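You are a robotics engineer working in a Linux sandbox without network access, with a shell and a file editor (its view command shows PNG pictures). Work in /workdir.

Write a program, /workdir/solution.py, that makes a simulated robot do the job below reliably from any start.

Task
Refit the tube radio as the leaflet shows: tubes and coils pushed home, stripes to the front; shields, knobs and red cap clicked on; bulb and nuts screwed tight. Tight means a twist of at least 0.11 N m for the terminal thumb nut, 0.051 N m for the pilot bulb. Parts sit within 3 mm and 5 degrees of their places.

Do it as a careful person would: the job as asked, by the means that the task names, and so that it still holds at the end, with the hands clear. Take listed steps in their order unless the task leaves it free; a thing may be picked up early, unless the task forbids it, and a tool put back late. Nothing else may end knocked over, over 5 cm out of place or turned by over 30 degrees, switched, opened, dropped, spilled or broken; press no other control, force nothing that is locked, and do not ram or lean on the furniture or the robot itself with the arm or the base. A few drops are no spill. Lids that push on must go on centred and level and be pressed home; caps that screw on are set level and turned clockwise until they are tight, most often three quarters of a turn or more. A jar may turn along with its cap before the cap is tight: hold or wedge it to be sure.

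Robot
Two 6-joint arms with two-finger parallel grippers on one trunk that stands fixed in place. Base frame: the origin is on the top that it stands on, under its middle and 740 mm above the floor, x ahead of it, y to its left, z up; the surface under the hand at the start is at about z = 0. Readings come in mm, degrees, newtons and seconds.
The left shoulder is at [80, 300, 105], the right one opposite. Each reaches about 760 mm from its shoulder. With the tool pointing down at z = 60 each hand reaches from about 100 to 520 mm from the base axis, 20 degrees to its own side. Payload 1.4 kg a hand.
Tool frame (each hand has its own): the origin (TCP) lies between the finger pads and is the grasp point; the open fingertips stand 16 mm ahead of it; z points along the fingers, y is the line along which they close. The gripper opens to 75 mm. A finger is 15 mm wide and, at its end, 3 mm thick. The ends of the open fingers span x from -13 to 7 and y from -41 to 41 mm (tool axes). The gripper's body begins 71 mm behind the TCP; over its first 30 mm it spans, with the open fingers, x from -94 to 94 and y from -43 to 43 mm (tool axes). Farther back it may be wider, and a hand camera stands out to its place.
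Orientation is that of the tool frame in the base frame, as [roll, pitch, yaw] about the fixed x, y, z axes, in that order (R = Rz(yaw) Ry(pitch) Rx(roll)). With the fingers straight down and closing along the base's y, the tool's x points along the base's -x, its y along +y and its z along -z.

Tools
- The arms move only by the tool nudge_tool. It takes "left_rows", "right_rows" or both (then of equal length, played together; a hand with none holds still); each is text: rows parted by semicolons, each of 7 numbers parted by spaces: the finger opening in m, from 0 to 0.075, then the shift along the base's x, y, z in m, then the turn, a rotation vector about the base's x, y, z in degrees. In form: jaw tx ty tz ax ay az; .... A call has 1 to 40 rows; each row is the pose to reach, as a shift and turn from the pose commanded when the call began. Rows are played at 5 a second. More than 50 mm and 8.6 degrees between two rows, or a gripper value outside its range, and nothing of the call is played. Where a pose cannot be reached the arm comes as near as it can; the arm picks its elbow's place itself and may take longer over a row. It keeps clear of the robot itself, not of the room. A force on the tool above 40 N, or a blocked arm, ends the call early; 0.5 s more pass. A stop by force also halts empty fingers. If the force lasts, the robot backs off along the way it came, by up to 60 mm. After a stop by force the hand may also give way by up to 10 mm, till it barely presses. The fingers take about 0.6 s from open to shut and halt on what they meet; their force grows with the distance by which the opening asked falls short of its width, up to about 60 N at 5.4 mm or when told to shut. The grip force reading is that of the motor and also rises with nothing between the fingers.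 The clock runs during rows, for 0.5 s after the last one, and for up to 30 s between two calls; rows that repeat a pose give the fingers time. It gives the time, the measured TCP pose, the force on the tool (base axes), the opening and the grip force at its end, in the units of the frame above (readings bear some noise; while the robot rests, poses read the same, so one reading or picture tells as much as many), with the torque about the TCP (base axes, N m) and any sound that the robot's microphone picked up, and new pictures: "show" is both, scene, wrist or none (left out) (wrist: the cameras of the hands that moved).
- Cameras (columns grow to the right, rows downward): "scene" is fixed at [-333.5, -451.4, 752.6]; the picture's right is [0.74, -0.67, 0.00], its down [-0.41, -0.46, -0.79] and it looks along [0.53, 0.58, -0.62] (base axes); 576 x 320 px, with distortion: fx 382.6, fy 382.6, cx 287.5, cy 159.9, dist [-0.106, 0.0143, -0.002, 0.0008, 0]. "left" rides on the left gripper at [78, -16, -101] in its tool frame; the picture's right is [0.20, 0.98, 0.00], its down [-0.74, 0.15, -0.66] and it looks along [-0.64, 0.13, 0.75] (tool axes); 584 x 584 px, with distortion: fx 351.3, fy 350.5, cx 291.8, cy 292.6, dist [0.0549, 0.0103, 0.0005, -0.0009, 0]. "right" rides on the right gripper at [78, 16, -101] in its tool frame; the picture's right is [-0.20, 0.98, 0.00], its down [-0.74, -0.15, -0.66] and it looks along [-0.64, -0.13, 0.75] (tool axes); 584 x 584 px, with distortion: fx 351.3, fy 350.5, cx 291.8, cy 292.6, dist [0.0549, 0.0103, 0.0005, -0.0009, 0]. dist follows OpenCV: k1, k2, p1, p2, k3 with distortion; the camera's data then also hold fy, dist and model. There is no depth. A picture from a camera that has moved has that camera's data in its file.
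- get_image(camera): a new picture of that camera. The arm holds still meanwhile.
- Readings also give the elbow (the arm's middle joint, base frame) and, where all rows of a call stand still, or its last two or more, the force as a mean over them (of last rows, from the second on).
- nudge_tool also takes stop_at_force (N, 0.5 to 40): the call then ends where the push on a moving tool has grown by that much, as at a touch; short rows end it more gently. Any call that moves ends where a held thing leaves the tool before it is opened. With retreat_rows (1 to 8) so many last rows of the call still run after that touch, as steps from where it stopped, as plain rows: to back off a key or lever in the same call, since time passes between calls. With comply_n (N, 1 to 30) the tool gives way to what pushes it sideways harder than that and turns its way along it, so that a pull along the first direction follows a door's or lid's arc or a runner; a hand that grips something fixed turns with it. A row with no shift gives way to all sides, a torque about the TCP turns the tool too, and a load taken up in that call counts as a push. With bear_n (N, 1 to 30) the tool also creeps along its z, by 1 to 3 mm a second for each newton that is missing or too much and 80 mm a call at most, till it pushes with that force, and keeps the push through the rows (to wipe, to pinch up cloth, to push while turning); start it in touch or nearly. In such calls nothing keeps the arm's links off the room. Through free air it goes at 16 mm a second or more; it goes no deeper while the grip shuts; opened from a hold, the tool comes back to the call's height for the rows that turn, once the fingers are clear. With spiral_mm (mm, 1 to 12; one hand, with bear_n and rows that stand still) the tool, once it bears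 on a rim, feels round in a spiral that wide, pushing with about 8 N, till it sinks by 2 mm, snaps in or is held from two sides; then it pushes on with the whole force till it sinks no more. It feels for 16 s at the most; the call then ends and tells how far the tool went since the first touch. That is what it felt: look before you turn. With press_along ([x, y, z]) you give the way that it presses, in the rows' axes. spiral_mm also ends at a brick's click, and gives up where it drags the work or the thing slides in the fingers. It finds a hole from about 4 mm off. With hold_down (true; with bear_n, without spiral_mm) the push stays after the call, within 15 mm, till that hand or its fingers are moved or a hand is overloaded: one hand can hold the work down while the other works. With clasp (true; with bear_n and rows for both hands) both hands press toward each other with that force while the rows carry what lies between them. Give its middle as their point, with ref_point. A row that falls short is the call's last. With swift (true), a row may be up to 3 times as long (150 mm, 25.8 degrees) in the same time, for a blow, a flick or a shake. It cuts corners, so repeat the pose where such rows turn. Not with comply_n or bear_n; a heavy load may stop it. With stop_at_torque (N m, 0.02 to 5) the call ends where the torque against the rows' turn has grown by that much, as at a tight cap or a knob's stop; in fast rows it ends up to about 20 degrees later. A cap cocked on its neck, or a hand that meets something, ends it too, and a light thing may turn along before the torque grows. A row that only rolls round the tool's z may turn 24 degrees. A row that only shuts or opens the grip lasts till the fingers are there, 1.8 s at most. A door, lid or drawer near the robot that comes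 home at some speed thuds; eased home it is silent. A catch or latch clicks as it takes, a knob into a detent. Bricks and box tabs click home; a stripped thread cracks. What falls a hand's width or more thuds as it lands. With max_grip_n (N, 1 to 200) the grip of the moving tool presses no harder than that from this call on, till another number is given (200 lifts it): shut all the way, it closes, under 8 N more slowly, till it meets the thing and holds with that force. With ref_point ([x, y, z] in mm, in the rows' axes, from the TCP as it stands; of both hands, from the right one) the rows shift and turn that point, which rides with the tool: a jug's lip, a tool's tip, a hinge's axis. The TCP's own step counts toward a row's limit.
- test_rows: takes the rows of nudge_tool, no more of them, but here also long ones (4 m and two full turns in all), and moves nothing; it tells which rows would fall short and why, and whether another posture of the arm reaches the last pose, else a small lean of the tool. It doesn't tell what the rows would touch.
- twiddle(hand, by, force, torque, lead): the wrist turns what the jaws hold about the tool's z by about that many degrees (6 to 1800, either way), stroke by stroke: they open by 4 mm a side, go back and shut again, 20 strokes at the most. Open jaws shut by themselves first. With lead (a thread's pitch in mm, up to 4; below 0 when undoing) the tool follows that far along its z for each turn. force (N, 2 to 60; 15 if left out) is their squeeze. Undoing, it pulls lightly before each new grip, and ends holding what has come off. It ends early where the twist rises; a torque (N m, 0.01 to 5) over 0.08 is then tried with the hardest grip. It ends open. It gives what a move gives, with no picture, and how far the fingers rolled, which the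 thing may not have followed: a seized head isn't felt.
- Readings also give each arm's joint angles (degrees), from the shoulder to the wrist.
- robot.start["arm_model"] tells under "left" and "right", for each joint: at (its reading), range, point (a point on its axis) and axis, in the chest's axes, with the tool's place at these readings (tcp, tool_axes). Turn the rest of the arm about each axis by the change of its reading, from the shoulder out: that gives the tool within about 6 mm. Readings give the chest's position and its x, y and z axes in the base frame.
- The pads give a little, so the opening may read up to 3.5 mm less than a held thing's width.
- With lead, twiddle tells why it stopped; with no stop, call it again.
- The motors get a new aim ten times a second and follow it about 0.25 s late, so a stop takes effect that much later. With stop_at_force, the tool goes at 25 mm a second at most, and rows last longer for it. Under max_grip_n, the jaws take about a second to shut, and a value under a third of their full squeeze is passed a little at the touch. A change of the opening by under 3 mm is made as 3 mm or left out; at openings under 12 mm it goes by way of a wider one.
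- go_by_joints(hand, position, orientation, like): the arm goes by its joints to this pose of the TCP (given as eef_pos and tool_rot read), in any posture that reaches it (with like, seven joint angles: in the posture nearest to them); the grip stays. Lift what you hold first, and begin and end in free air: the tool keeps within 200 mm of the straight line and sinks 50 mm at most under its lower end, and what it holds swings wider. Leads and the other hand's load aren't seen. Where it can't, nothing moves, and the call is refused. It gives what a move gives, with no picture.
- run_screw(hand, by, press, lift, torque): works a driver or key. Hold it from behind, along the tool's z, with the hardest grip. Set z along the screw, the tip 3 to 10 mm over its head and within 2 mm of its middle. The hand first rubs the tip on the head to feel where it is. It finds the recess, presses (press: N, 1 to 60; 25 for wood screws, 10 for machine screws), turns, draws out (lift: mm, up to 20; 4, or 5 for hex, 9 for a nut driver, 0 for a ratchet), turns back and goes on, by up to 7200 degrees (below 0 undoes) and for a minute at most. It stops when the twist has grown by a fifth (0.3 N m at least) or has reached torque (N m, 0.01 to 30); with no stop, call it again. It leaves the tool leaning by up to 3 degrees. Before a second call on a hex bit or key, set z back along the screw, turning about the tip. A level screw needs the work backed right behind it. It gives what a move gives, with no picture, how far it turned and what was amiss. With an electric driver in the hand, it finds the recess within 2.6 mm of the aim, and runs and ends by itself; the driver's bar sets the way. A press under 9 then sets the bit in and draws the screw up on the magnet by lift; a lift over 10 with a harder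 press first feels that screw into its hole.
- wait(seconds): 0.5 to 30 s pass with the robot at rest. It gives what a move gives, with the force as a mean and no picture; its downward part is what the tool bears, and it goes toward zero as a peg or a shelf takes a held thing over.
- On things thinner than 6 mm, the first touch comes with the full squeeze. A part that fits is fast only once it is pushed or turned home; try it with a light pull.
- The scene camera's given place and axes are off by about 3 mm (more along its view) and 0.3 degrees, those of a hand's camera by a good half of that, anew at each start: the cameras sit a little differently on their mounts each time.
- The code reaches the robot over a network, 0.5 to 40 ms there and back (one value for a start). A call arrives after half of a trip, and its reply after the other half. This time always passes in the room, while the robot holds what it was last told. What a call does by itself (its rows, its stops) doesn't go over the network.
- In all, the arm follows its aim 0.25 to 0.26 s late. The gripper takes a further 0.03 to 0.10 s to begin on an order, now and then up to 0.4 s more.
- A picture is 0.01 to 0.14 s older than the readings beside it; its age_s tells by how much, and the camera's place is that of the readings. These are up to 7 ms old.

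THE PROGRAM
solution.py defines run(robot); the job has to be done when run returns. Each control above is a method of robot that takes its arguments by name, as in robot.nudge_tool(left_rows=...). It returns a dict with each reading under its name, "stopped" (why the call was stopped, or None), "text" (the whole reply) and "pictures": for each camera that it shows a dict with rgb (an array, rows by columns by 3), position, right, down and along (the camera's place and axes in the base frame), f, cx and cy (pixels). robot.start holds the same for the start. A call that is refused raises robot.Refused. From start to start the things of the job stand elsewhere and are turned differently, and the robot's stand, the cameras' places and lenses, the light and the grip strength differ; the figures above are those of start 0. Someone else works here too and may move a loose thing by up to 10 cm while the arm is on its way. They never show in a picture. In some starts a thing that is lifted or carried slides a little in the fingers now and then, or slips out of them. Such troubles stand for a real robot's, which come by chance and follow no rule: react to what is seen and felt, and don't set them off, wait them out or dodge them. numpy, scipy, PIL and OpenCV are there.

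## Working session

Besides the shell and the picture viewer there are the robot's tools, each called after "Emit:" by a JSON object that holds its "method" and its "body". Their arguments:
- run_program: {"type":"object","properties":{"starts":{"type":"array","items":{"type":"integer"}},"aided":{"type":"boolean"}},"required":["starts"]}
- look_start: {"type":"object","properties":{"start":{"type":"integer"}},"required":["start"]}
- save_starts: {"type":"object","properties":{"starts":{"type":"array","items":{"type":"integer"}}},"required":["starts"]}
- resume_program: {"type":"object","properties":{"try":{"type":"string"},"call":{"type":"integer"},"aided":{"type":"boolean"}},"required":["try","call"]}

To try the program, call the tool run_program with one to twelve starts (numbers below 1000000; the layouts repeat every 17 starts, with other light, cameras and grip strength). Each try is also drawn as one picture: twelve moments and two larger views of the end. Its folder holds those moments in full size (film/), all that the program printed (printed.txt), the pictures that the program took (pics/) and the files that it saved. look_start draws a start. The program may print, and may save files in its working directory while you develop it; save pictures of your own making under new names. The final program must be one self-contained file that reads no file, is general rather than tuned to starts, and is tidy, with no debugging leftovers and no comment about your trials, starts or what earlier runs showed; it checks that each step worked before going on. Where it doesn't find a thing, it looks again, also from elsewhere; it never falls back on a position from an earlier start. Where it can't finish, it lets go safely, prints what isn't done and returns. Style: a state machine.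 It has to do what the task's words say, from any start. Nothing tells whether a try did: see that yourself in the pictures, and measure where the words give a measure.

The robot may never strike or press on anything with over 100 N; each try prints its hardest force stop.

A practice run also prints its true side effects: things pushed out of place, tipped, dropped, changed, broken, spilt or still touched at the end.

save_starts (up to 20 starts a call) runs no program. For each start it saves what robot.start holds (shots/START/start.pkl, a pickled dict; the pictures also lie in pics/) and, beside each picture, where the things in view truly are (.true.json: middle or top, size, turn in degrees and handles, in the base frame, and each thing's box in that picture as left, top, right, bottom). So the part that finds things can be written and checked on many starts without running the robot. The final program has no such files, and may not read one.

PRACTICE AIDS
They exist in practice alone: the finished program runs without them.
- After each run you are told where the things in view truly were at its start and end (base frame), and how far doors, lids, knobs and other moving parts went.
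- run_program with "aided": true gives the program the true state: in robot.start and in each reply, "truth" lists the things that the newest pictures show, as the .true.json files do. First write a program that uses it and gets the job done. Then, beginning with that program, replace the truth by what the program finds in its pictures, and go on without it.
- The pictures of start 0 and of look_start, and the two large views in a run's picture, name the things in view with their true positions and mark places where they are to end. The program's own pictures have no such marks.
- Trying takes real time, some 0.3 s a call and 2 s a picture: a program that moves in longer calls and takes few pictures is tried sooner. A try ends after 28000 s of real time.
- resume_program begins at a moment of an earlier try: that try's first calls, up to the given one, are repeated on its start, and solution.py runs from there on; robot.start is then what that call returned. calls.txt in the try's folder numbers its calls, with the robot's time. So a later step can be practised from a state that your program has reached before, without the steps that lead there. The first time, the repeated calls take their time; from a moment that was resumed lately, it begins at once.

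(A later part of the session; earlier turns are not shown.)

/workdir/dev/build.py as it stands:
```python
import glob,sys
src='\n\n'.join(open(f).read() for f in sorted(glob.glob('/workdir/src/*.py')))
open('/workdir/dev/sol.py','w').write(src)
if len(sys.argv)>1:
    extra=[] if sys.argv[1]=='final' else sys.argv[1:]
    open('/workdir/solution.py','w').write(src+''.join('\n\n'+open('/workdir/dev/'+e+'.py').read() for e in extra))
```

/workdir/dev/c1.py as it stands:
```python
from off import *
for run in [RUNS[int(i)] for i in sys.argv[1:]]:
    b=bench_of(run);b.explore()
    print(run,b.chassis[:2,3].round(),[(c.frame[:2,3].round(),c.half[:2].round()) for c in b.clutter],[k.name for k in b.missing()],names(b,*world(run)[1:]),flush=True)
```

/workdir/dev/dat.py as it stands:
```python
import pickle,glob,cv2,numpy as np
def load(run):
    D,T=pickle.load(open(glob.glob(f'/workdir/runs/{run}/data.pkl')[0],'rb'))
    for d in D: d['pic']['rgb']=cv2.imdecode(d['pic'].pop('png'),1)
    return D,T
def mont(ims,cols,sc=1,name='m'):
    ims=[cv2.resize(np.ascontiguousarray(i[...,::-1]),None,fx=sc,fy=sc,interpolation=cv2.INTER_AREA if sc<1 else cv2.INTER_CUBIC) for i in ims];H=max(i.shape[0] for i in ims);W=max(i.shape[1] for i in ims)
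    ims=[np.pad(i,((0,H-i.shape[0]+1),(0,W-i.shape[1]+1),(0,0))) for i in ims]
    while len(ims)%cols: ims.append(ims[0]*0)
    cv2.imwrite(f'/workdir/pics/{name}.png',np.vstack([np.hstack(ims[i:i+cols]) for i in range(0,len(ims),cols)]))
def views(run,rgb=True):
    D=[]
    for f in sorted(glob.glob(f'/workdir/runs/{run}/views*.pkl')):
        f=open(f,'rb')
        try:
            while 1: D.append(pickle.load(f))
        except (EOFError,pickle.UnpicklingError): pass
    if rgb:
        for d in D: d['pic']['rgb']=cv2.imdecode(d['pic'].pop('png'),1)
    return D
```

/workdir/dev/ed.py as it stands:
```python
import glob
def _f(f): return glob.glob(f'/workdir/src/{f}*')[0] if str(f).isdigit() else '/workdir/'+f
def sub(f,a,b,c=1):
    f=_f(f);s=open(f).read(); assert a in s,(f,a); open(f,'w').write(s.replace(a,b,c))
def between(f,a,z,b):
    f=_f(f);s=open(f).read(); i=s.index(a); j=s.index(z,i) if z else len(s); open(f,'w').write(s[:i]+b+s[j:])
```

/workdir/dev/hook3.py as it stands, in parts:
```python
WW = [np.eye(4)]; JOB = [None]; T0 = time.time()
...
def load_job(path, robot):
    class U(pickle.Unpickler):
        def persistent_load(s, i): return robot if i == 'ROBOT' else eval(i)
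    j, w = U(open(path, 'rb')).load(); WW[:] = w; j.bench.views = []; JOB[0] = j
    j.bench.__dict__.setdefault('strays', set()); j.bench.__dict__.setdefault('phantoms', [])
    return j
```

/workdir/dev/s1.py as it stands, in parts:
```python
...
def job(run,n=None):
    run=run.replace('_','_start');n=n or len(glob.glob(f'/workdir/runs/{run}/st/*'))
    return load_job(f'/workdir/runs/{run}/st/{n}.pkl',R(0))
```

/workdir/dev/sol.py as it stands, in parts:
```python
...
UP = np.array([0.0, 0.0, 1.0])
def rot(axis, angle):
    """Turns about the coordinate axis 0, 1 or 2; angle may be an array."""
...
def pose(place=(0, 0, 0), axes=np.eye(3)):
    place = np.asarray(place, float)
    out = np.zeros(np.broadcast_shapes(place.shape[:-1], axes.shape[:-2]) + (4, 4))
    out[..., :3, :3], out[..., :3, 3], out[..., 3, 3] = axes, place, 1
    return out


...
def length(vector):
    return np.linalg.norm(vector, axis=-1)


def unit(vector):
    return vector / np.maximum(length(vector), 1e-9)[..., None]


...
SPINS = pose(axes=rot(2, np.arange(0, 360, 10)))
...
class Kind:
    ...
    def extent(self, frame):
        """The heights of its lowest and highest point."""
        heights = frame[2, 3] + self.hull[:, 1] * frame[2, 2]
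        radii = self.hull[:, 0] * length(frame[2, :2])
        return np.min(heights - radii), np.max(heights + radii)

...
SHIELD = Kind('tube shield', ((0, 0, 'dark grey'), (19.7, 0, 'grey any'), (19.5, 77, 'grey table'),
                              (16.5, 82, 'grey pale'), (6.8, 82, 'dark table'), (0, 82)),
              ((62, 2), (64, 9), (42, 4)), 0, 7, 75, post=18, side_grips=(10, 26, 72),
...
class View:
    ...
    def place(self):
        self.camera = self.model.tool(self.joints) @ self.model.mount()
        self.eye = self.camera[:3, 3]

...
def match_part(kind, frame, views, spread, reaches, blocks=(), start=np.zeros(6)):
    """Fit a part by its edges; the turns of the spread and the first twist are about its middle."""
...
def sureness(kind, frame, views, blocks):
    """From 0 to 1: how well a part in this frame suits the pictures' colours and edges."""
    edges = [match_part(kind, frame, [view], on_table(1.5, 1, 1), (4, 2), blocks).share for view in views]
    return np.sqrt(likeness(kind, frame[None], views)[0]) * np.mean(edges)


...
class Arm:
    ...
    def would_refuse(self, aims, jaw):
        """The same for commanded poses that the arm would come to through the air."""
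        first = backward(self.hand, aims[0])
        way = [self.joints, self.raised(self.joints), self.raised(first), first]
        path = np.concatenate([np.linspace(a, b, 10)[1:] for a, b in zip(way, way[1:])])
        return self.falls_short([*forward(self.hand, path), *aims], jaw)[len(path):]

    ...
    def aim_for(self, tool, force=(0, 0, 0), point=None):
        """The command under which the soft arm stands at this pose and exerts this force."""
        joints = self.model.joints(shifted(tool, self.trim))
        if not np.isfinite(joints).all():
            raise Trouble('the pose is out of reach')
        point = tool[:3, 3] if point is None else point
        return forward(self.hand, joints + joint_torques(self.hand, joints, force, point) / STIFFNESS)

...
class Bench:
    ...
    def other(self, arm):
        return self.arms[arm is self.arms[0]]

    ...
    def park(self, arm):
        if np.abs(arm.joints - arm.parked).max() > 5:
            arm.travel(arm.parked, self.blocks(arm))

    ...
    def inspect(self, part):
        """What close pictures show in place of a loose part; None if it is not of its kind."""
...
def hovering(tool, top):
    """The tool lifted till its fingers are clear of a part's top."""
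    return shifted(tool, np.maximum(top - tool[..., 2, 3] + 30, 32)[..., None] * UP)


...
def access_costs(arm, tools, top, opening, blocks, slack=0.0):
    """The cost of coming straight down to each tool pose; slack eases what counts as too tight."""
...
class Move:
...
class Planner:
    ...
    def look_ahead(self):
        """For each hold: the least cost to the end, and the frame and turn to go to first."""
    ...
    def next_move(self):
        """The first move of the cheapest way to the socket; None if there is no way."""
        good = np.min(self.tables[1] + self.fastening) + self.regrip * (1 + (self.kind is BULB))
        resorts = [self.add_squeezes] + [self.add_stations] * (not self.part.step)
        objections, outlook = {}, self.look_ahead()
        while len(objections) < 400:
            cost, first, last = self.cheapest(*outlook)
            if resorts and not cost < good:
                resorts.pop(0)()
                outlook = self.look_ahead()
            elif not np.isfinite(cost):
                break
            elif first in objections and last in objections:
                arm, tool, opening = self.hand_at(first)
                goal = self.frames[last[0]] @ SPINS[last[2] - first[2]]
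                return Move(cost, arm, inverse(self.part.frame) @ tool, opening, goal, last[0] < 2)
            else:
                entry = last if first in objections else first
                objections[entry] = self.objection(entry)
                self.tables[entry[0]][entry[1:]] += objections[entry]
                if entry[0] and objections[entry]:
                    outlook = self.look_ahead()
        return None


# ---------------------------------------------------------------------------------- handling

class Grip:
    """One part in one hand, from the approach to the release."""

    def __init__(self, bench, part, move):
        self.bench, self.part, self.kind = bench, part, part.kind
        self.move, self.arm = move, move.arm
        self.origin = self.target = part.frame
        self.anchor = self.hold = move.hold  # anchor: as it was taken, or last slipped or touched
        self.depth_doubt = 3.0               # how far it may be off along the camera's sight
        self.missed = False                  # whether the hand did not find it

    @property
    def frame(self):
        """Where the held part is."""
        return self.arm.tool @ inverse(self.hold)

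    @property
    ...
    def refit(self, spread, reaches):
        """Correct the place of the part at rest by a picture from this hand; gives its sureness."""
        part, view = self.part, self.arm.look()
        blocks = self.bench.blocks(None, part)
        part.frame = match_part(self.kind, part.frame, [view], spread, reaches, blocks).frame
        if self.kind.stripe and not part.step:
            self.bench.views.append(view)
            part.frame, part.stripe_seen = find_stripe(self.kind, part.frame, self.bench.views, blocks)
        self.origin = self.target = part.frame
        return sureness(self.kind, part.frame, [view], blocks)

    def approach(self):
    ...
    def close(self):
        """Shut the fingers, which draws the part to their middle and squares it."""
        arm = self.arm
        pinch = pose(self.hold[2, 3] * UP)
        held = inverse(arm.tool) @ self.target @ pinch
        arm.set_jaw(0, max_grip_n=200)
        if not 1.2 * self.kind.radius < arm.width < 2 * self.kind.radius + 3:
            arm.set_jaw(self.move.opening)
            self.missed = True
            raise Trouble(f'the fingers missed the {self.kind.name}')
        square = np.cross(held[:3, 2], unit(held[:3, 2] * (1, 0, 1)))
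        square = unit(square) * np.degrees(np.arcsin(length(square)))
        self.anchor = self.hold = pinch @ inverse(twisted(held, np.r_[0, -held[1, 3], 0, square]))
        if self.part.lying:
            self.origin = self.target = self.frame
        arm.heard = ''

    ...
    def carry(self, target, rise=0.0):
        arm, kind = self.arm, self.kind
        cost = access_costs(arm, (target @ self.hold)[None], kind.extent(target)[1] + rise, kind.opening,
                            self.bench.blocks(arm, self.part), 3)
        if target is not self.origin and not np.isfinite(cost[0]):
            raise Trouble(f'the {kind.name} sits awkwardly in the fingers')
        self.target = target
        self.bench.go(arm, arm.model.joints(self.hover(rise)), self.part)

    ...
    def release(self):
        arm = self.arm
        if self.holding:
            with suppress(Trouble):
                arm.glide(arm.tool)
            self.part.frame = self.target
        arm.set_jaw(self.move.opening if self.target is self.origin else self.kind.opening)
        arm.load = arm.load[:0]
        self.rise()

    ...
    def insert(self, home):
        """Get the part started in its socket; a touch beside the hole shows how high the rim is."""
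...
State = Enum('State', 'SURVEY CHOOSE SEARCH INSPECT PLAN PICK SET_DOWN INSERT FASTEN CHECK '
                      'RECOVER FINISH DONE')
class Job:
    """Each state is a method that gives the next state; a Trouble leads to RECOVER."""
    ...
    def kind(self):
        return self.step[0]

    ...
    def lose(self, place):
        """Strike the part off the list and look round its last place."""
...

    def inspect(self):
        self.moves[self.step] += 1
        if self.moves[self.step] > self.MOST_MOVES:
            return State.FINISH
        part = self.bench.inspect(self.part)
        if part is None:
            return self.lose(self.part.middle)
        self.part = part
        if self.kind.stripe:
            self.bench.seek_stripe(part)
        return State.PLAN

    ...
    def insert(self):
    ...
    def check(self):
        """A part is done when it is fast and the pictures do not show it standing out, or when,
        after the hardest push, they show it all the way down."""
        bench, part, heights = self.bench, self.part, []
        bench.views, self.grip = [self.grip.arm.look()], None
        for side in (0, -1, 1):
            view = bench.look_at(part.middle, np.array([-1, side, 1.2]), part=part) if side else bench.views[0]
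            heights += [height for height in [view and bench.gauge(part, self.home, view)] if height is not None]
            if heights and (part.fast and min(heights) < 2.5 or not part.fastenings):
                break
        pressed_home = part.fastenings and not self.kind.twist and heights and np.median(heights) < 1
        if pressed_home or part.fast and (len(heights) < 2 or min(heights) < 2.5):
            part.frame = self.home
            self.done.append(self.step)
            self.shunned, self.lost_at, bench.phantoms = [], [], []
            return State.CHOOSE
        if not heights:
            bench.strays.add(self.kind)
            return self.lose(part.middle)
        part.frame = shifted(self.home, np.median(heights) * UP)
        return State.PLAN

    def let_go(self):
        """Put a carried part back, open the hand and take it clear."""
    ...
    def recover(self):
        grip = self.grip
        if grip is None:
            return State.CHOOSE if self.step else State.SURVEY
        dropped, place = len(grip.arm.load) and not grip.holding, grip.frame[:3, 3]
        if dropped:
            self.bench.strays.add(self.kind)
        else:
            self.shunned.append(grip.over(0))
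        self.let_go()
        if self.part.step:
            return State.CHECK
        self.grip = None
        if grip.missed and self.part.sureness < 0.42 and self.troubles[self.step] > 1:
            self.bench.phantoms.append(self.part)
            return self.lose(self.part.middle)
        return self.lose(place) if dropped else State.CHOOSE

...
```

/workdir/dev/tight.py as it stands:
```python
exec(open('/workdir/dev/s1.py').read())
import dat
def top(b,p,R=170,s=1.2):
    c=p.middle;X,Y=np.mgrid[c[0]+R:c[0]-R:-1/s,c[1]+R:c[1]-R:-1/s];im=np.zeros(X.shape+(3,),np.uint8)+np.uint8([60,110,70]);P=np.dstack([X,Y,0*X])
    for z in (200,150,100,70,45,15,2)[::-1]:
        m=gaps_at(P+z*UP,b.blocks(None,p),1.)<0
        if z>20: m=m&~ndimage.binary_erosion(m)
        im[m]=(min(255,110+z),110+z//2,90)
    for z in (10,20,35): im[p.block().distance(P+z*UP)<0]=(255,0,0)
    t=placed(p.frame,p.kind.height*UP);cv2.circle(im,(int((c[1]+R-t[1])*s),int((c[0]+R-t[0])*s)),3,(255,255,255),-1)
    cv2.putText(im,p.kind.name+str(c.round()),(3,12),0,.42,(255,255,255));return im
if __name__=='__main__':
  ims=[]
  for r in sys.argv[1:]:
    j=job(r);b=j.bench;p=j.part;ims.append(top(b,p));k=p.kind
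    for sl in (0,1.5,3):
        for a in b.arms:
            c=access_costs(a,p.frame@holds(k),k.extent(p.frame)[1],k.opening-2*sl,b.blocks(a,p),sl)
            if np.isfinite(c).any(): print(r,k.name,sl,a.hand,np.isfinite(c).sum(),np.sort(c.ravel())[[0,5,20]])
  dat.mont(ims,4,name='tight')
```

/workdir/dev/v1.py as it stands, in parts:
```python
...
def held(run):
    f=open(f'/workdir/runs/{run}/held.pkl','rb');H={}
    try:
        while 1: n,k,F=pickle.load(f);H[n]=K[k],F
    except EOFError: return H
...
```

View /workdir/pics/sh.png

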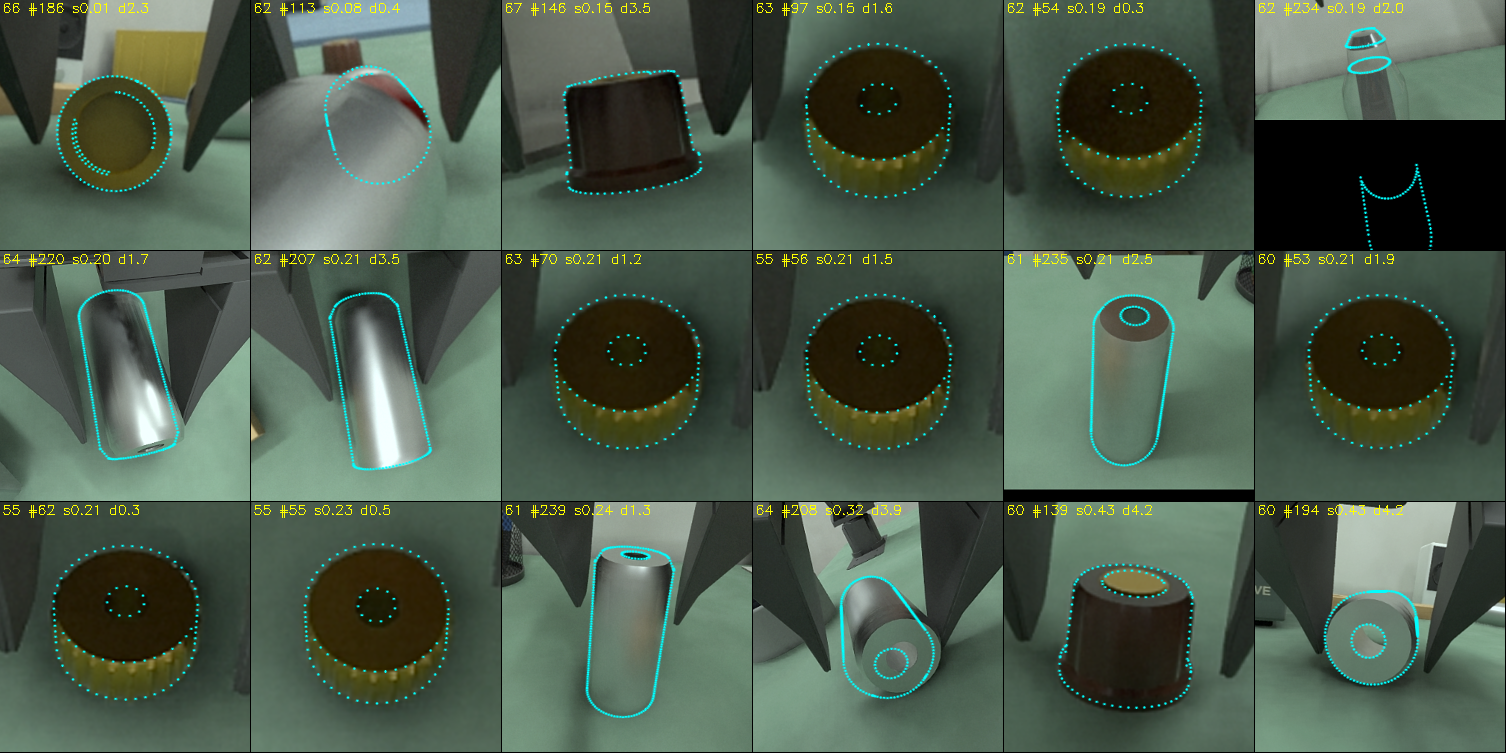

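```bash
cd /workdir/dev; export OMP_NUM_THREADS=1 OPENBLAS_NUM_THREADS=1; sed -n 108,119p ../runs/026_start65/log.txt | cut -c1-200; python - <<'E'
exec(open('/workdir/dev/tight.py').read().split("if __name__")[0])
LAY=pickle.load(open('/workdir/dev/LAY.pkl','rb'))
print([(t['centre'],t['yaw']) for t in LAY[14] if t['name']=='pilot bulb'])
for i in range(17):
    print(i,[(t['name'],t['centre'][:2],round(min(length(np.array(t['centre'][:2])-(80,y)) for y in (300,-300)))) for t in LAY[i] if t['name'] in K and min(length(np.array(t['centre'][:2])-(80,y)) for y in (300,-300))<135])
j=job('026_65',6);b=j.bench;print(j.part.middle,j.part.frame[:3,2],WW[0][:3,3],[a.model.values[:3] for a in b.arms])
j2=job('026_70',15);print(j2.part.kind.name,j2.part.middle)
dat.mont([top(b,j.part,220,1.4),top(j2.bench,j2.part,220,1.4)],2,name='tight')
E
sed -n 1,75p ../src/20_kinematics.py
```

```text
   stroke 90 63 h -0.0 w 20.1 [0.05, -0.09, -0.03] stopped in row 3 ( T[0.3 -0.2 -0.] y171/0 t0/0
 CHECK  772.0 real 901 cpu 30
  gauge 91 0.5 T[0. 0. 0.] y171/-90 t0/0
DONE 2 thumb nut 773 True T[0. 0. 0.] y171/-90 t0/0
 CHOOSE s5 772.8 real 903 cpu 30
 INSPECT  772.8 real 903 cpu 30
   look [122.8 -223.8 7.5] (92, 'left', '[50.1 1.8 206.9]')
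   look [122.8 -223.8 7.5] (93, 'right', '[-69.1 -57.1 190.3]')
  stock +pilbul82 -pilbul71 missing []
  insp 93 0.71 (0.82, '[1. -0.9 0.]', 'T[-0.8 0.7 0.5] y-69/19 t90/90')
 PLAN s6 787.0 real 913 cpu 30
   objection inf 0 1 21 35 4.4
[([124.0, -202.0, 8.0], -69.0)]
0 []
1 [('small knob', [131.0, -220.0], 95)]
2 [('large knob', [165.0, 292.0], 85)]
3 [('tube shield', [162.0, -195.0], 133), ('pilot bulb', [209.0, -326.0], 132)]
4 [('tube shield', [189.0, -363.0], 126)]
5 []
6 []
7 [('large knob', [171.0, -376.0], 119)]
8 []
9 []
10 [('terminal thumb nut', [128.0, 181.0], 128), ('large knob', [126.0, -219.0], 93), ('small knob', [208.0, -279.0], 130)]
11 [('small knob', [148.0, -391.0], 114)]
12 []
13 [('terminal thumb nut', [137.0, 182.0], 131)]
14 [('pilot bulb', [124.0, -202.0], 107)]
15 []
16 [('terminal thumb nut', [112.0, 403.0], 108)]
[ 123.8 -224.7    7.5] [-0.3  0.9  0. ] [ -1. -22.   0.] [array([ 13.1, -24.1,  -3.9]), array([ 16.4, -19.4,  -4.8])]
large knob [149.8 268.1  10.1]
# -------------------------------------------------------------------------------- kinematics

SHOULDER = {'left': np.array([60.0, 300.0, 105.0]), 'right': np.array([60.0, -300.0, 105.0])}
JOINT_AXES = (2, 1, 1, 1, 0, 2)
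LINKS = np.array([[20, 0, 0], [0, 0, 264], [245, 0, 60], [0, 0, -74], [0, 0, 0],
                  [-44, 0, -166.3]])
LINK_MASSES = ((1, 1.47, (0, 0, 132)), (2, 0.98, (125, 0, 54)), (3, 0.47, (55, 0, -55)),
               (4, 0.4, (0, 0, -5)), (5, 0.7, (-15, 0, -75)))
JOINT_LOW = np.array([-145.0, -84, -53, -174, -84, -114])
JOINT_HIGH = np.array([145.0, 114, 81, -4.5, 84, 114])
STIFFNESS = np.radians([80.0, 80, 80, 10, 10, 10])  # N m per degree
SAG = (0.03, 0.05, 0.35, 0.7)  # degrees per N m that the middle joints' readings miss
FINGERS_DOWN = np.diag([-1.0, 1.0, -1.0])


def chain(hand, joints):
    """The pose of the TCP, and each link's origin and axes, for joint angles (..., 6)."""
    axes, place, origins, frames = np.eye(3), SHOULDER[hand], [], []
    for i, axis in enumerate(JOINT_AXES):
        axes = axes @ rot(axis, joints[..., i])
        origins.append(np.broadcast_to(place, axes.shape[:-1]))
        frames.append(axes)
        place = place + axes @ LINKS[i]
    return pose(place, axes @ FINGERS_DOWN), origins, frames


def forward(hand, joints):
    return chain(hand, joints)[0]


def backward(hand, tool):
    """Joint angles for tool poses, elbow up; NaN where a pose is too far off."""
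    axes = tool[..., :3, :3]
    wrist = tool[..., :3, 3] + axes @ LINKS[5] - SHOULDER[hand]
    swing = heading(wrist)
    rest = rot(2, -swing) @ axes @ FINGERS_DOWN
    lean = np.degrees(np.arcsin(np.clip(-rest[..., 1, 2], -1, 1)))
    pitch = np.arctan2(rest[..., 0, 2], rest[..., 2, 2])
    roll = np.degrees(np.arctan2(rest[..., 1, 0], rest[..., 1, 1]))
    out = length(wrist[..., :2]) + 74 * np.sin(pitch) - 20
    up = wrist[..., 2] + 74 * np.cos(pitch)
    upper, fore, span = LINKS[1, 2], length(LINKS[2]), np.hypot(out, up)
    span = np.where((span > 30) & (span < upper + fore - 0.5), span, np.nan)
    at_shoulder = np.arccos((upper ** 2 + span ** 2 - fore ** 2) / (2 * upper * span))
    at_elbow = np.arccos((upper ** 2 + fore ** 2 - span ** 2) / (2 * upper * fore))
    shoulder = np.degrees(np.arctan2(out, up) - at_shoulder)
    elbow = 180 - np.degrees(at_elbow + np.arctan2(LINKS[2, 0], LINKS[2, 2]))
    return np.stack([swing, shoulder, elbow, np.degrees(pitch) - shoulder - elbow, lean, roll], -1)


def joint_room(joints):
    """Degrees left to the nearest joint limit; negative beyond one or out of reach."""
    return np.nan_to_num(np.minimum(joints - JOINT_LOW, JOINT_HIGH - joints).min(-1), nan=-99)


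def joint_torques(hand, joints, force, point):
    """Torques (N m) about the joints from a force that acts at a point of the hand."""
    _, origins, frames = chain(hand, joints)
    return np.stack([np.sum(frames[i][..., axis] * np.cross(point - origins[i], force), -1) / 1000
                     for i, axis in enumerate(JOINT_AXES)], -1)


def flex(hand, tool, point):
    """How far, in mm per N, the readings overrun a point of the hand that pushes down."""
    levers = joint_torques(hand, backward(hand, tool), UP, point)
    return 1000 * levers[..., 1:5] ** 2 @ np.radians(SAG)


def weight_torques(hand, joints):
    _, origins, frames = chain(hand, joints)
    out = np.zeros(np.shape(joints))
    for link, mass, centre in LINK_MASSES:
        at = origins[link] + frames[link] @ centre
        for i in range(1, link + 1):
            lever, axis = at - origins[i], frames[i][..., JOINT_AXES[i]]
```

View /workdir/pics/tight.png

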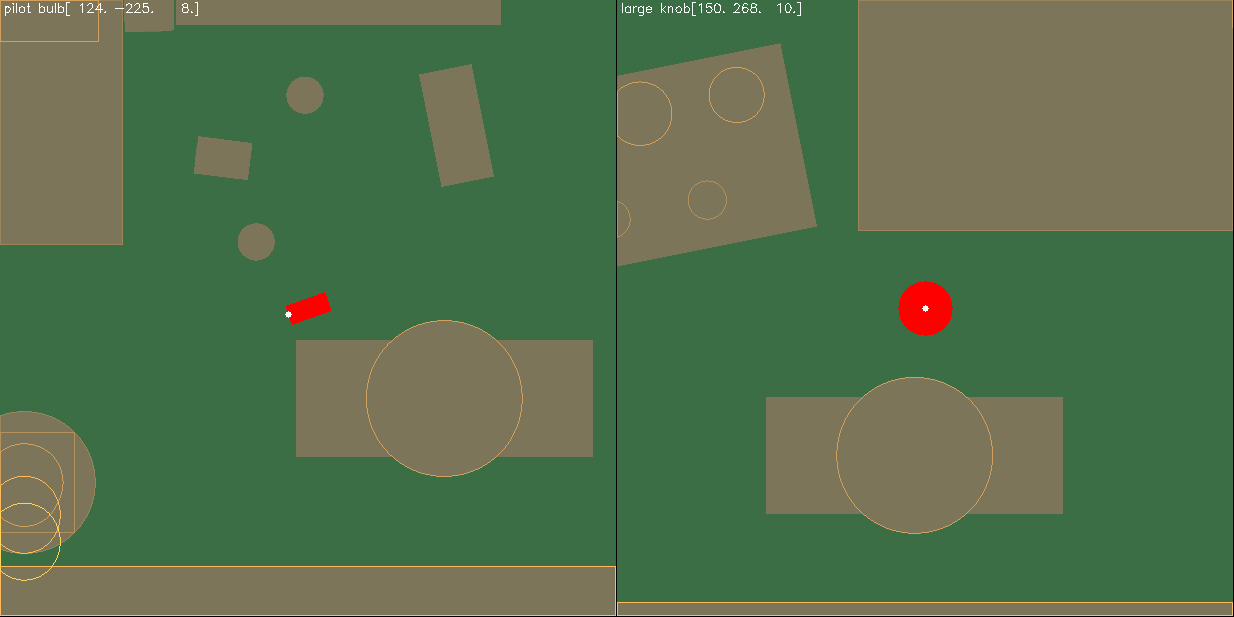

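```bash
cd /workdir/dev; export OMP_NUM_THREADS=1 OPENBLAS_NUM_THREADS=1; cat > /tmp/e.py <<'E'
import sys;sys.path.insert(0,'/workdir/dev')
from ed import *
sub(30,"(16.5, 82, 'grey pale')","(16.5, 82, 'grey pale brown')")
# end-to-end grip
sub(70,"""            elif not np.isfinite(cost):
                break
""","""            elif not np.isfinite(cost):
                break
""")
sub(70,"""                if entry[0] and objections[entry]:
                    outlook = self.look_ahead()
        return None
""","""                if entry[0] and objections[entry]:
                    outlook = self.look_ahead()
        return self.end_to_end(outlook[0]) if self.part.lying and self.kind.height < 45 else None

    def end_to_end(self, ahead):
        \"\"\"The last resort for a short part: it is taken by its ends and laid on a free place.\"\"\"
        kind, start, moves = self.kind, self.part.frame, []
        top, opening = kind.extent(start)[1], kind.height + 9
        ends = pose(kind.middle, rot(0, np.array([-90, 90]))) @ pose((kind.radius - 18) * UP)
        ends = (SPINS[:, None] @ ends).reshape(-1, 4, 4)
        onward = [[np.min(table + ahead) if index > 1 else np.inf] for index, table in enumerate(self.tables)]
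        for arm, blocks in self.blocks.items():
            costs = access_costs(arm, np.array(self.frames)[:, None] @ ends, top, opening, blocks) + onward
            costs += access_costs(arm, start @ ends, top, opening, blocks, 3)
            moves += [Move(cost.min(), arm, hold, opening, self.frames[np.argmin(cost)], False)
                      for hold, cost in zip(ends, costs.T) if np.isfinite(cost.min())]
        for move in sorted(moves, key=lambda move: move.cost):
            tool = start @ move.hold
            self.bench.park(self.bench.other(move.arm))
            if not move.arm.would_refuse([move.arm.aim_for(near) for near in (hovering(tool, top), tool)], opening).any():
                return move
        return None
""")
sub(80,"""        self.missed = False                  # whether the hand did not find it
""","""        self.missed = False                  # whether the hand did not find it
        self.by_ends = abs(move.hold[2, 1]) > 0.9
        self.span = self.kind.height if self.by_ends else 2 * self.kind.radius
""")
sub(80,"if not 1.2 * self.kind.radius < arm.width < 2 * self.kind.radius + 3:","if not 0.6 * self.span < arm.width < self.span + 3:")
sub(80,"unit(held[:3, 2] * (1, 0, 1)))","unit(held[:3, 2] * ((0, 1, 0) if self.by_ends else (1, 0, 1))))")
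sub(80,"kind.extent(target)[1] + rise, kind.opening,\n","kind.extent(target)[1] + rise, self.span + 12,\n")
sub(80,"if self.target is self.origin else self.kind.opening)","if self.target is self.origin else self.span + 12)")
sub(80,"""        part.frame = match_part(self.kind, part.frame, [view], spread, reaches, blocks).frame
""","""        match = match_part(self.kind, part.frame, [view], spread, reaches, blocks)
        part.frame = match.frame
""")
sub(80,"        return sureness(self.kind, part.frame, [view], blocks)\n","        return max(sureness(self.kind, part.frame, [view], blocks), 0.38 * match.share)\n")
# click during a stop
sub(90,"""        self.let_go()
        if self.part.step:
            return State.CHECK
""","""        if grip.clicked and grip.move.to_socket and not (dropped or self.kind.twist):
            self.part.step, self.part.fast = self.step, True
        self.let_go()
        if self.part.step:
            return State.CHECK
""")
sub(90,"""        pressed_home = part.fastenings and not self.kind.twist and heights and np.median(heights) < 1
""","""        pushes = 0 if self.kind.twist else min(part.fastenings, 3)
        pressed_home = pushes and heights and np.median(heights) < 0.4 + 0.6 * pushes
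""")
sub(90,"""        part = self.bench.inspect(self.part)
        if part is None:
            return self.lose(self.part.middle)
""","""        losses = sum(length((place - self.part.middle)[:2]) < 15 for place in self.lost_at)
        part = self.part if losses == 2 else self.bench.inspect(self.part)
        if part is None:
            self.bench.phantoms += [self.part] * bool(losses)
            return self.lose(self.part.middle)
""")
sub(90,"""    def inspect(self):
""","""    def inspect(self):
        \"\"\"A part that close looks deny twice is passed over; if no other turns up, it is tried.\"\"\"
""")
E
python /tmp/e.py; python build.py; (python c1.py 0 1 2 3 4 5 > /tmp/a.txt 2>&1 & python c1.py 6 7 8 9 10 > /tmp/b.txt 2>&1; wait); cat /tmp/a.txt /tmp/b.txt | sed 's/array//g' | cut -c1-520; cat off.py | head -30
```

```text
014_start18 [288. 100.] [(([ 612., -486.]), ([88., 84.])), (([622., 720.]), ([75., 55.]))] ['rectifier tube'] potu46 tush40 tush36!60[116.118.20.]
014_start19 [312. 136.] [(([ 632., -446.]), ([88., 80.])), (([651., 758.]), ([84., 54.]))] [] potu43
014_start22 [324. 256.] [(([ 654., -310.]), ([62., 85.])), (([652., 874.]), ([69., 52.]))] [] potu46 tush46!503[605.660.20.]
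014_start25 [336. 172.] [(([ 656., -400.]), ([72., 80.])), (([674., 798.]), ([83., 52.]))] ['power tube'] tush47 tush47
015_start40 [ 336. -212.] [(([ 656., -796.]), ([66., 89.])), (([670., 396.]), ([77., 62.]))] ['tube shield'] tush43!62[160.-707.20.] lakn42!531[372.-856.18.]
015_start44 [324. 112.] [(([ 656., -467.]), ([74., 95.])), (([662., 736.]), ([78., 52.]))] [] smkn45 tush38
015_start46 [336. 220.] [(([ 660., -370.]), ([84., 76.])), (([664., 846.]), ([75., 58.]))] [] tush39!721[596.651.20.] lakn43!534[677.-46.18.]
015_start47 [324. -44.] [(([ 648., -630.]), ([84., 80.]))] ['tube shield'] retu47 tush32 smkn40!957[640.572.12.]
015_start48 [276.  88.] [(([ 601., -494.]), ([80., 86.])), (([612., 708.]), ([83., 55.]))] ['rectifier tube'] potu46 tush39 tush30
015_start49 [312. 196.] [(([ 632., -386.]), ([88., 80.]))] ['power tube'] tush45 tush37
015_start50 [300. 268.] [(([ 632., -307.]), ([66., 95.])), (([630., 890.]), ([69., 55.]))] ['tube shield'] lakn47!1152[372.898.18.]
from t6 import *
import fake,sol
def bench_of(run,keep=None):
    n=int(run.split('start')[1]);b=Bench(fake.Fake(0));C,M,_=pickle.load(open(f'/workdir/runs/{run}/cal.pkl','rb'));b.chassis=C
    b.views=loadv(run,True,keep or (lambda i,d:d['tag'] in ('sweep','plate','survey')))
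    for a in b.arms: a.model.values,a.model.covariance=M[a.hand]
    leaflet = C @ pose((178, 0, -PLATE_HEIGHT), rot(1, 20));b.fixtures=[*chassis_blocks(C),Block(leaflet, (0, -340, 0), (100, 340, 300))]
    b.look_at=lambda *a,**k:None;b.measure_table(25);b.fixtures[-1]=find_leaflet(b.views,C)
    return b
def names(b,T,W):
    def err(p): return min([(length(placed(F,p.kind.middle)-p.middle)+angle_between(F[:3,2],p.frame[:3,2])/3) for x in T if K.get(x['name']) is p.kind for F in tframes(x,W)])
    return ' '.join(''.join(w[:2] for w in p.kind.name.split())+f'{p.sureness*100:.0f}'+(f'!{err(p):.0f}{p.middle.round()}'.replace(' ','') if err(p)>9 else '') for p in b.parts if err(p)>9 or p.sureness<.5)
def box(im,b,col,Y0,st=3.5):
    P=placed(b.frame,np.array([[1,1,-1],[1,-1,-1],[-1,-1,-1],[-1,1,-1]])*b.half);cv2.polylines(im,[np.int32(np.c_[(Y0-P[:,1])/st,(800-P[:,0])/st]*16)],True,col,1,cv2.LINE_AA,4)
if __name__=='__main__':
    ims=[]
    for run in [(RUNS+['021_start22'])[int(i)] if i.isdigit() else i for i in sys.argv[2:]]:
        C,T,W=world(run);b=bench_of(run);t=time.time();b.explore();print(run,round(time.time()-t),(b.stand-W)[:2,3],b.fixtures[-1].half[1],[k.name for k in b.missing()],names(b,T,W),flush=True)
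        Y0=C[1,3]+740;m=mosaic(b.views,3.5,(-80,800),(Y0-1480,Y0))
        for x in b.blocks(None,*b.parts): box(m,x,(255,0,255) if x in b.clutter else (255,255,0),Y0)
        for p in b.parts: cv2.circle(m,(int((Y0-p.middle[1])/3.5),int((800-p.middle[0])/3.5)),7,(0,255,255),1)
        ims.append(m)
    mont(ims,3,name=sys.argv[1])
```

```bash
cd /workdir/runs; grep -n "TROUBLE" 026_start55/log.txt | cut -c1-120; sed -n 36,48p 026_start55/log.txt | cut -c1-190; echo ...; n=$(grep -n "TROUBLE" 026_start55/log.txt | sed -n 2p | cut -d: -f1); sed -n "$((n-14)),$((n+1))p" 026_start55/log.txt | cut -c1-190; echo; n=$(grep -n "TROUBLE" 026_start55/log.txt | sed -n 3p | cut -d: -f1); sed -n "$((n-10)),$((n+1))p" 026_start55/log.txt | cut -c1-190; grep -h "heard" 026*/log.txt | sort | uniq -c
```

```text
41:TROUBLE pick thumb nut Trouble('stopped in row 3 (left hand): the held thing left the tool; the commanded pose is now
62:TROUBLE insert thumb nut Trouble('stopped in row 13 (left hand): the held thing left the tool; the commanded pose is 
713:TROUBLE insert rectifier tube Trouble('the rectifier tube sits awkwardly in the fingers')
 PICK  265.6 real 264 cpu 24
  refit 55 [1.1 -0.3 -0.1 0. 0. 0.] 0.23 False T[-0.3 0.3 0.1] y-30/-90 t0/0
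  refit 56 [-0.5 -1.1 -0.1 0. 0. 0.] 0.21 False T[0.2 1.4 0.2] y-30/-90 t0/0
  close [1.1 0. 0.8 0. -0.1 -0.2] 18.9 trim [-0.5 0.1 -3.4]
  STOP left stopped in row 3 (left hand): the held thing left the tool; the commanded pose is now the measured one [-5.9 37.4 -16.9 -17.4 0.3 96.9] [-0.3 -0.3 -0.7]
TROUBLE pick thumb nut Trouble('stopped in row 3 (left hand): the held thing left the tool; the commanded pose is now the measured one')
 RECOVER  279.7 real 276 cpu 24
   look [472.2 196.8 20.] (57, 'left', '[-13.7 -100.6 259.8]')
   look [472.2 196.8 20.] (58, 'left', '[-27.9 68.4 270.9]')
  stock +thunut77 -thunut75 missing []
 SEARCH  287.3 real 286 cpu 27
 CHOOSE s3 287.3 real 286 cpu 27
 INSPECT  287.3 real 286 cpu 27
...
 INSPECT  287.3 real 286 cpu 27
   look [469.3 196.8 7.] (59, 'left', '[-149.2 -9.2 147.3]')
   look [469.3 196.8 7.] (60, 'left', '[-50.8 5.9 205.5]')
  stock +thunut77 -thunut77 missing []
  insp 60 0.77 (0.77, '[-0.1 0.7 0.]', 'T[0.7 -0.5 0.] y-22/-90 t0/0')
 PLAN s4 297.1 real 294 cpu 28
MOVE thumb nut 297 cost 0.2 left pitch 0 [469.3 197.5 7.] -> [254. 96. 56.] True wider 0 cpu 0.1
 PICK  297.1 real 295 cpu 28
  refit 61 [0.7 -0.1 -0.2 0. 0. 0.] 0.43 False T[0. -0.4 0.2] y-22/-90 t0/0
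  refit 62 [-0.1 -0.2 -0. 0. 0. 0.] 0.21 False T[0.1 -0.2 0.2] y-22/-90 t0/0
  close [0.1 -0. -0.4 0. -0.1 -0.] 19.1 trim [-0.4 -0.7 -3.8]
  meas 63 [-0.4 -0. -0.2 0. 0.4 -0.] 0.68/27 T[-0.2 -0.8 1.] y-22/-90 t0/1 
 INSERT  311.7 real 309 cpu 28
  STOP left stopped in row 13 (left hand): the held thing left the tool; the commanded pose is now the measured one [-29.5 5.2 13.3 -17. 0.2 94.8] [0.4 0.1 -0.2]
TROUBLE insert thumb nut Trouble('stopped in row 13 (left hand): the held thing left the tool; the commanded pose is now the measured one')
 RECOVER  315.5 real 313 cpu 28

  insp 242 0.57 (0.54, '[-0.5 -0.2 0.]', '')
  stripe 242 True 
 PLAN s39 2149.0 real 2461 cpu 80
MOVE rectifier tube 2149 cost 4.3 left pitch 36 [357.9 259.5 63.] -> [388. -81. 50.] True wider 0 cpu 0.1
 PICK  2149.0 real 2461 cpu 80
  refit 243 [-1.5 2.1 -0.2 0. 0. 6.] 0.54 True 
  refit 244 [-0.4 -1.1 -0.2 0. 0. -6.9] 0.37 True 
  close [0.1 -0. 1.3 3.9 0.1 5.4] 46.0 trim [0. 0. 0.]
  meas 245 [-2.4 -0.6 1.6 0.6 -2.1 0.4] 0.75/152  
 INSERT  2164.6 real 2476 cpu 81
TROUBLE insert rectifier tube Trouble('the rectifier tube sits awkwardly in the fingers')
 RECOVER  2164.6 real 2476 cpu 81
    116   heard snap
```

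```bash
cd /workdir/runs; grep -c . 026_start65/calls.txt; grep -nE " 78[5-7]\.[0-9]" 026_start65/calls.txt | cut -c1-130 | head -8; grep -h "^stand" 026*/log.txt | cut -c1-130; grep -H "TROUBLE" 024_start55/log.txt | cut -c1-150 | head -3; for s in 55 60 61 62 63 64 65 66 67 70; do echo -n "$s: "; grep -A6 "MOVE thumb" 026_start$s/log.txt | grep close | sed 's/.*\] \([0-9.]*\) trim.*/\1/' | tr '\n' ' '; done; ls ../dev/res* ../dev/r[0-9]* 2>/dev/null; cat ../dev/kk.py
```

```text
1347
756:756 786.2 s nudge_tool
757:757 786.2 s test_rows
758:758 787.0 s nudge_tool
stand [-0. 0.1] clutter [('[648. -640.]', '[84. 80.]'), ('[640. 548.]', '[54.9 54.9]')] leaflet [76. 213. 150.] holders ['[108. 68
stand [-0.2 0.] clutter [('[627.5 -291.9]', '[68. 86.5]'), ('[642. 904.]', '[80.4 49.3]')] leaflet [76. 213. 150.] holders ['[72.7
stand [-0. -0.4] clutter [('[656.1 -467.7]', '[73.2 91.9]'), ('[660. 734.]', '[80.4 52.1]')] leaflet [76. 213. 150.] holders ['[69
stand [-0.1 -0.1] clutter [('[648. -840.]', '[84. 80.]')] leaflet [76. 213. 150.] holders ['[108.4 69.1]', '[37.1 116.2]']
stand [-0.2 0.5] clutter [('[667. -351.7]', '[63.2 90.6]'), ('[674. 840.]', '[77.5 52.1]')] leaflet [76. 213. 150.] holders ['[67.
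stand [-0.7 0.2] clutter [('[652. -630.]', '[84. 76.]')] leaflet [76. 213. 150.] holders ['[106.7 66.8]', '[114. 38.]']
stand [0.5 0.3] clutter [('[596. -496.]', '[80. 76.]'), ('[610. 706.]', '[74.7 54.9]')] leaflet [76. 213. 150.] holders ['[69.4 10
stand [0.3 0.1] clutter [('[646.2 -381.6]', '[68. 95.1]'), ('[632. 810.]', '[63.4 57.7]')] leaflet [76. 213. 150.] holders ['[70.5
stand [5.1 -2.4] clutter [('[632. -330.]', '[84. 80.]'), ('[642. 872.]', '[71.9 52.1]')] leaflet [76. 213. 150.] holders ['[68.3 1
stand [-0.1 -0.2] clutter [('[636.3 -447.5]', '[77.9 85.4]'), ('[640. 750.]', '[69.1 52.1]')] leaflet [76. 213. 150.] holders ['[6
024_start55/log.txt:TROUBLE pick tube shield Trouble('the pose is out of reach')
024_start55/log.txt:TROUBLE plan tube shield Trouble('no hand gets at the tube shield')
024_start55/log.txt:TROUBLE pick tube shield Trouble('the pose is out of reach')
55: 18.9 19.1 18.7 19.1 20.2 60: 20.2 20.2 61: 19.0 19.2 62: 20.1 19.8 63: 19.8 20.0 19.0 64: 20.3 20.3 65: 19.8 19.4 66: 18.9 19.2 19.5 67: 19.1 19.1 20.4 70: 19.0 20.2 K = {k.name: k for k, _ in STEPS}; K['terminal thumb nut'] = NUT; K['red bulb cap'] = CAP
```

```bash
cd /workdir/dev; cat > res.py <<'E'
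def run(robot):
    src, n, first, until = open('/workdir/dev/res.txt').read().split()
    j = load_job(f'/workdir/runs/{src}/st/{n}.pkl', robot); j.troubles.clear(); j.moves.clear()
    f = Job.choose
    Job.choose = lambda s: State.FINISH if len(s.done) >= int(until) else f(s)
    Job.survey = lambda s: State[first]
    j.run()
E
echo "026_start65 6 PLAN 3" > res.txt; python build.py hook kk hook3 res
```

```text
(no output)
```

Emit:
{"method": "resume_program", "body": {"try": "026_start65", "call": 758, "aided": true}}

```text
start 65: the program ran to its end; ended at 1036 s after 282 calls; force stops 0; side effects: none; picture: runs/027_start65/film.png
truly, at the start (base frame, mm): terminal thumb nut middle [102.0, 166.0, 7.0], turned 92.0 degrees; red bulb cap middle [232.0, -142.0, 14.0], turned 83.0 degrees; small knob middle [173.0, -165.0, 10.0], turned 8.0 degrees; large knob middle [471.0, -276.0, 10.0], turned 127.0 degrees; red coil middle [365.0, -200.0, 41.0], turned -90.0 degrees; yellow coil middle [365.0, -260.0, 41.0], turned -90.0 degrees; blue coil middle [358.0, -88.0, 17.0], turned 85.0 degrees; slim tube middle [259.0, 455.0, 50.0], turned -81.0 degrees; slim tube middle [270.0, 386.0, 50.0], turned -81.0 degrees; tube shield middle [255.0, -309.0, 20.0], turned -168.0 degrees; tube shield middle [383.0, -390.0, 20.0], turned -95.0 degrees; power tube middle [323.0, 501.0, 62.0], turned -81.0 degrees; power tube middle [345.0, 363.0, 62.0], turned -81.0 degrees; rectifier tube middle [334.0, 432.0, 63.0], turned -81.0 degrees; coil holder middle [365.0, -225.0, 10.0], turned -90.0 degrees; tube holder middle [299.0, 426.0, 10.0], turned -81.0 degrees
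truly, at the end (base frame, mm): terminal thumb nut middle [207.0, 212.0, 63.0], turned 171.0 degrees; terminal thumb nut middle [207.0, 262.0, 63.0], turned 67.0 degrees; large knob middle [471.0, -276.0, 10.0], turned 127.0 degrees; small knob middle [277.0, -201.0, 10.0], turned -76.0 degrees; red coil middle [365.0, -200.0, 41.0], turned -90.0 degrees; yellow coil middle [365.0, -260.0, 41.0], turned -90.0 degrees; blue coil middle [358.0, -88.0, 17.0], turned 85.0 degrees; slim tube middle [259.0, 455.0, 50.0], turned -81.0 degrees; slim tube middle [270.0, 386.0, 50.0], turned -81.0 degrees; tube shield middle [255.0, -309.0, 20.0], turned -168.0 degrees; tube shield middle [383.0, -390.0, 20.0], turned -95.0 degrees; power tube middle [323.0, 501.0, 62.0], turned -81.0 degrees; power tube middle [345.0, 363.0, 62.0], turned -81.0 degrees; rectifier tube middle [334.0, 432.0, 63.0], turned -81.0 degrees; tube holder middle [299.0, 426.0, 10.0], turned -81.0 degrees; coil holder middle [365.0, -225.0, 10.0], turned -90.0 degrees
Not done: red cap, large knob, small knob, small knob, blue coil, yellow coil, red coil, slim tube, slim tube, tube shield, tube shield, rectifier tube, power tube, power tube.
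```

```bash
cd /workdir/runs; grep -v objection 027_start65/log.txt | cut -c1-170 | head -90; tail -4 027_start65/log.txt | cut -c1-150
```

```text
 PLAN s1 787.0 real 624 cpu 1
MOVE pilot bulb 787 cost 13.9 right pitch -180 [123.8 -224.7 7.5] -> [257.4 -494.8 7.5] False wider 12 cpu 1.1
 PICK  787.0 real 632 cpu 2
  refit 0 [-0.3 0.6 -0.1 0. -0. 1.5] 0.88 False T[-0.2 0.2 0.6] y-69/21 t90/90
  refit 1 [0.3 -0.2 -0. 0. 0. -0.1] 0.87 False T[-0.5 0.4 0.7] y-69/21 t90/90
  close [-0.2 0. 0.4 -0. -0. -0.] 29.3 trim [0.3 -0.5 -0.7]
  meas 2 [0.3 0.2 0.3 -0. 0.2 -0.] 0.94/52 T[-0.5 0.2 0.3] y-19/80 t90/90 
 SET_DOWN  804.0 real 645 cpu 2
  meas 3 [-0. 0. 0. -0. -0. 0.] 0.96/53 T[-2.1 0.5 0.7] y131/-28 t90/90 
  line [-0.2 -0.6 0.6] trim [-1.6 -1. -1.3] 816
 INSPECT  820.5 real 661 cpu 2
   look [260. -480. 7.5] (4, 'right', '[-76.3 -100.8 167.5]')
   look [260. -480. 7.5] (5, 'right', '[2.8 -10.7 208.2]')
  stock +thunut70![206. 240. 63.] +thunut76![206. 190. 63.] +pilbul82![256. -479. 8.] +larkno77 +redcoi75 +redcap69 +yelcoi69 +slitub68 +smakno66 +slitub63 +powtub63 +sma
  insp 5 0.82 (0.82, '[-3.9 0.9 0.]', 'T[-2.1 0.1 0.5] y170/-11 t90/90')
 PLAN s2 826.9 real 667 cpu 3
MOVE pilot bulb 827 cost 10.3 right pitch 75 [256.1 -479.1 7.5] -> [206. -60. 52.] True wider 0 cpu 0.1
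 PICK  826.9 real 668 cpu 3
  refit 6 [-0.3 -0.1 -0.1 0. -0. 0.8] 0.90 False T[-1.5 0.2 0.6] y170/-10 t90/90
  refit 7 [-0.6 -1.2 -0.1 -0. 0. 0.2] 0.85 False T[-0.9 1.4 0.7] y170/-10 t90/90
  close [0.9 0. 1.1 -0.3 -0.2 -0.1] 13.3 trim [-0.7 -0.1 -1.2]
  meas 8 [-0.2 -0. -0.3 0. 0.4 -0.] 0.79/50 T[-1.6 0. 0.7] y170/109 t90/90 
 INSERT  845.5 real 683 cpu 3
  meas 9 [0.1 0.1 0.3 -0.1 -0.5 0.1] 0.77/49 T[-0.8 -0.4 0.2] y169/-60 t4/1 
  plate [-0.4 0.6 -0.4 0. 0.1 0.1]
  meas 10 [0.1 0. -0. -0. 0.1 -0.] 0.76/49 T[-0.8 -0.6 0.4] y169/-60 t3/0 
  plate [0. 0. 0. 0. 0. 0.]
  line [-0.7 0.2 -1.3] trim [1.6 -0.4 -0.6] 859
   push 5 [-0.8 2.5 7.8 0.4 0.8] [-1.1 2.2 1.2] 
   push 3 [0.4 1.8 8.2 0.5 0.2] [-0.5 -1.3 4.7] 
   push 1 [1.2 2. 9.2 0.7 0.] [-0.1 1.1 -1.5] 
  touched [0. 0. 0.7]
  meas 11 [0.4 0.1 0.3 -0. -0.1 -0.] 0.78/50 T[-0.2 -1.7 0.5] y169/-60 t3/1 
  plate [0. 0. 0. 0. 0. 0.]
  line [-0.3 0.2 0.3] trim [0.1 -0. -1.5] 874
   push 5 [-2.1 2. 3.4 -0.1 0.8] [-0.3 -0.2 4.9] 
   push 3 [-0.2 1.4 3.7 0.1 0.2] [-0.1 -2.4 6.] 
   push 1 [0.5 1.2 4.5 0.2 -0.1] [2.4 1.8 0.9] 
 CHECK  882.9 real 727 cpu 4
  gauge 12 5.0 T[0. 0. 5.] y166/-90 t0/0
 PLAN s3 883.6 real 729 cpu 4
MOVE pilot bulb 884 cost 0.1 right pitch 0 [206. -60. 72.] -> [206. -60. 57.] True wider 0 cpu 0.1
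 PICK  883.6 real 729 cpu 4
  refit 13 [-0.2 -0.2 -0. 0. 0. 0.] 0.61 False T[0.2 0.2 0.] y166/-90 t0/0
  refit 14 [0.4 0. -0. 0. 0. 0.] 0.61 False T[-0.2 0.1 0.1] y166/-90 t0/0
  close [-0.4 0. 0.9 -0. -0. 0.5] 13.3 trim [0.6 -0.6 -1.5]
 FASTEN  895.8 real 738 cpu 5
   push 3 [-0.1 0.7 3.3 0.1 -0.1] [-0.7 -0.2 3.6] 
   push 1 [0.1 0.3 3.4 -0.1 -0.1] [-2.9 -3. 0.9] 
   stroke 15 34 h 1.0 w 13.3 [-0.12, -0.08, -0.01]  T[-0.2 0.1 5.] y167/-90 t0/0
   stroke 16 34 h 0.7 w 14.1 [-0.09, -0.1, 0.06]  T[-0.2 0.1 4.] y-64/-90 t0/0
   stroke 17 34 h 0.2 w 14.1 [-0.11, -0.01, -0.02]  T[-0.2 0.1 3.] y63/-90 t0/0
   stroke 18 34 h -0.3 w 13.3 [-0.17, -0.02, 0.05]  T[-0.2 0.1 2.] y-169/-90 t0/0
   stroke 19 34 h -1.8 w 14.1 [-0.03, -0.04, 0.01] stopped in row 26  T[-0.2 0.1 1.] y-35/-90 t0/0
   stroke 20 34 h -2.6 w 14.1 [-0.02, 0.04, -0.06] stopped in row 2 ( T[-0.2 0.1 0.] y154/-90 t0/0
   stroke 21 59 h -1.9 w 14.1 [-0.1, -0.05, -0.04] stopped in row 3 ( T[-0.2 0.1 0.] y156/-90 t0/0
 CHECK  1029.8 real 879 cpu 5
  gauge 22 -0.3 T[0. 0. 0.] y155/-90 t0/0
DONE 3 pilot bulb 1031 True T[0. 0. 0.] y155/-90 t0/0
 FINISH  1030.6 real 881 cpu 6
 CHECK  1029.8 real 879 cpu 5
  gauge 22 -0.3 T[0. 0. 0.] y155/-90 t0/0
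DONE 3 pilot bulb 1031 True T[0. 0. 0.] y155/-90 t0/0
 FINISH  1030.6 real 881 cpu 6
```

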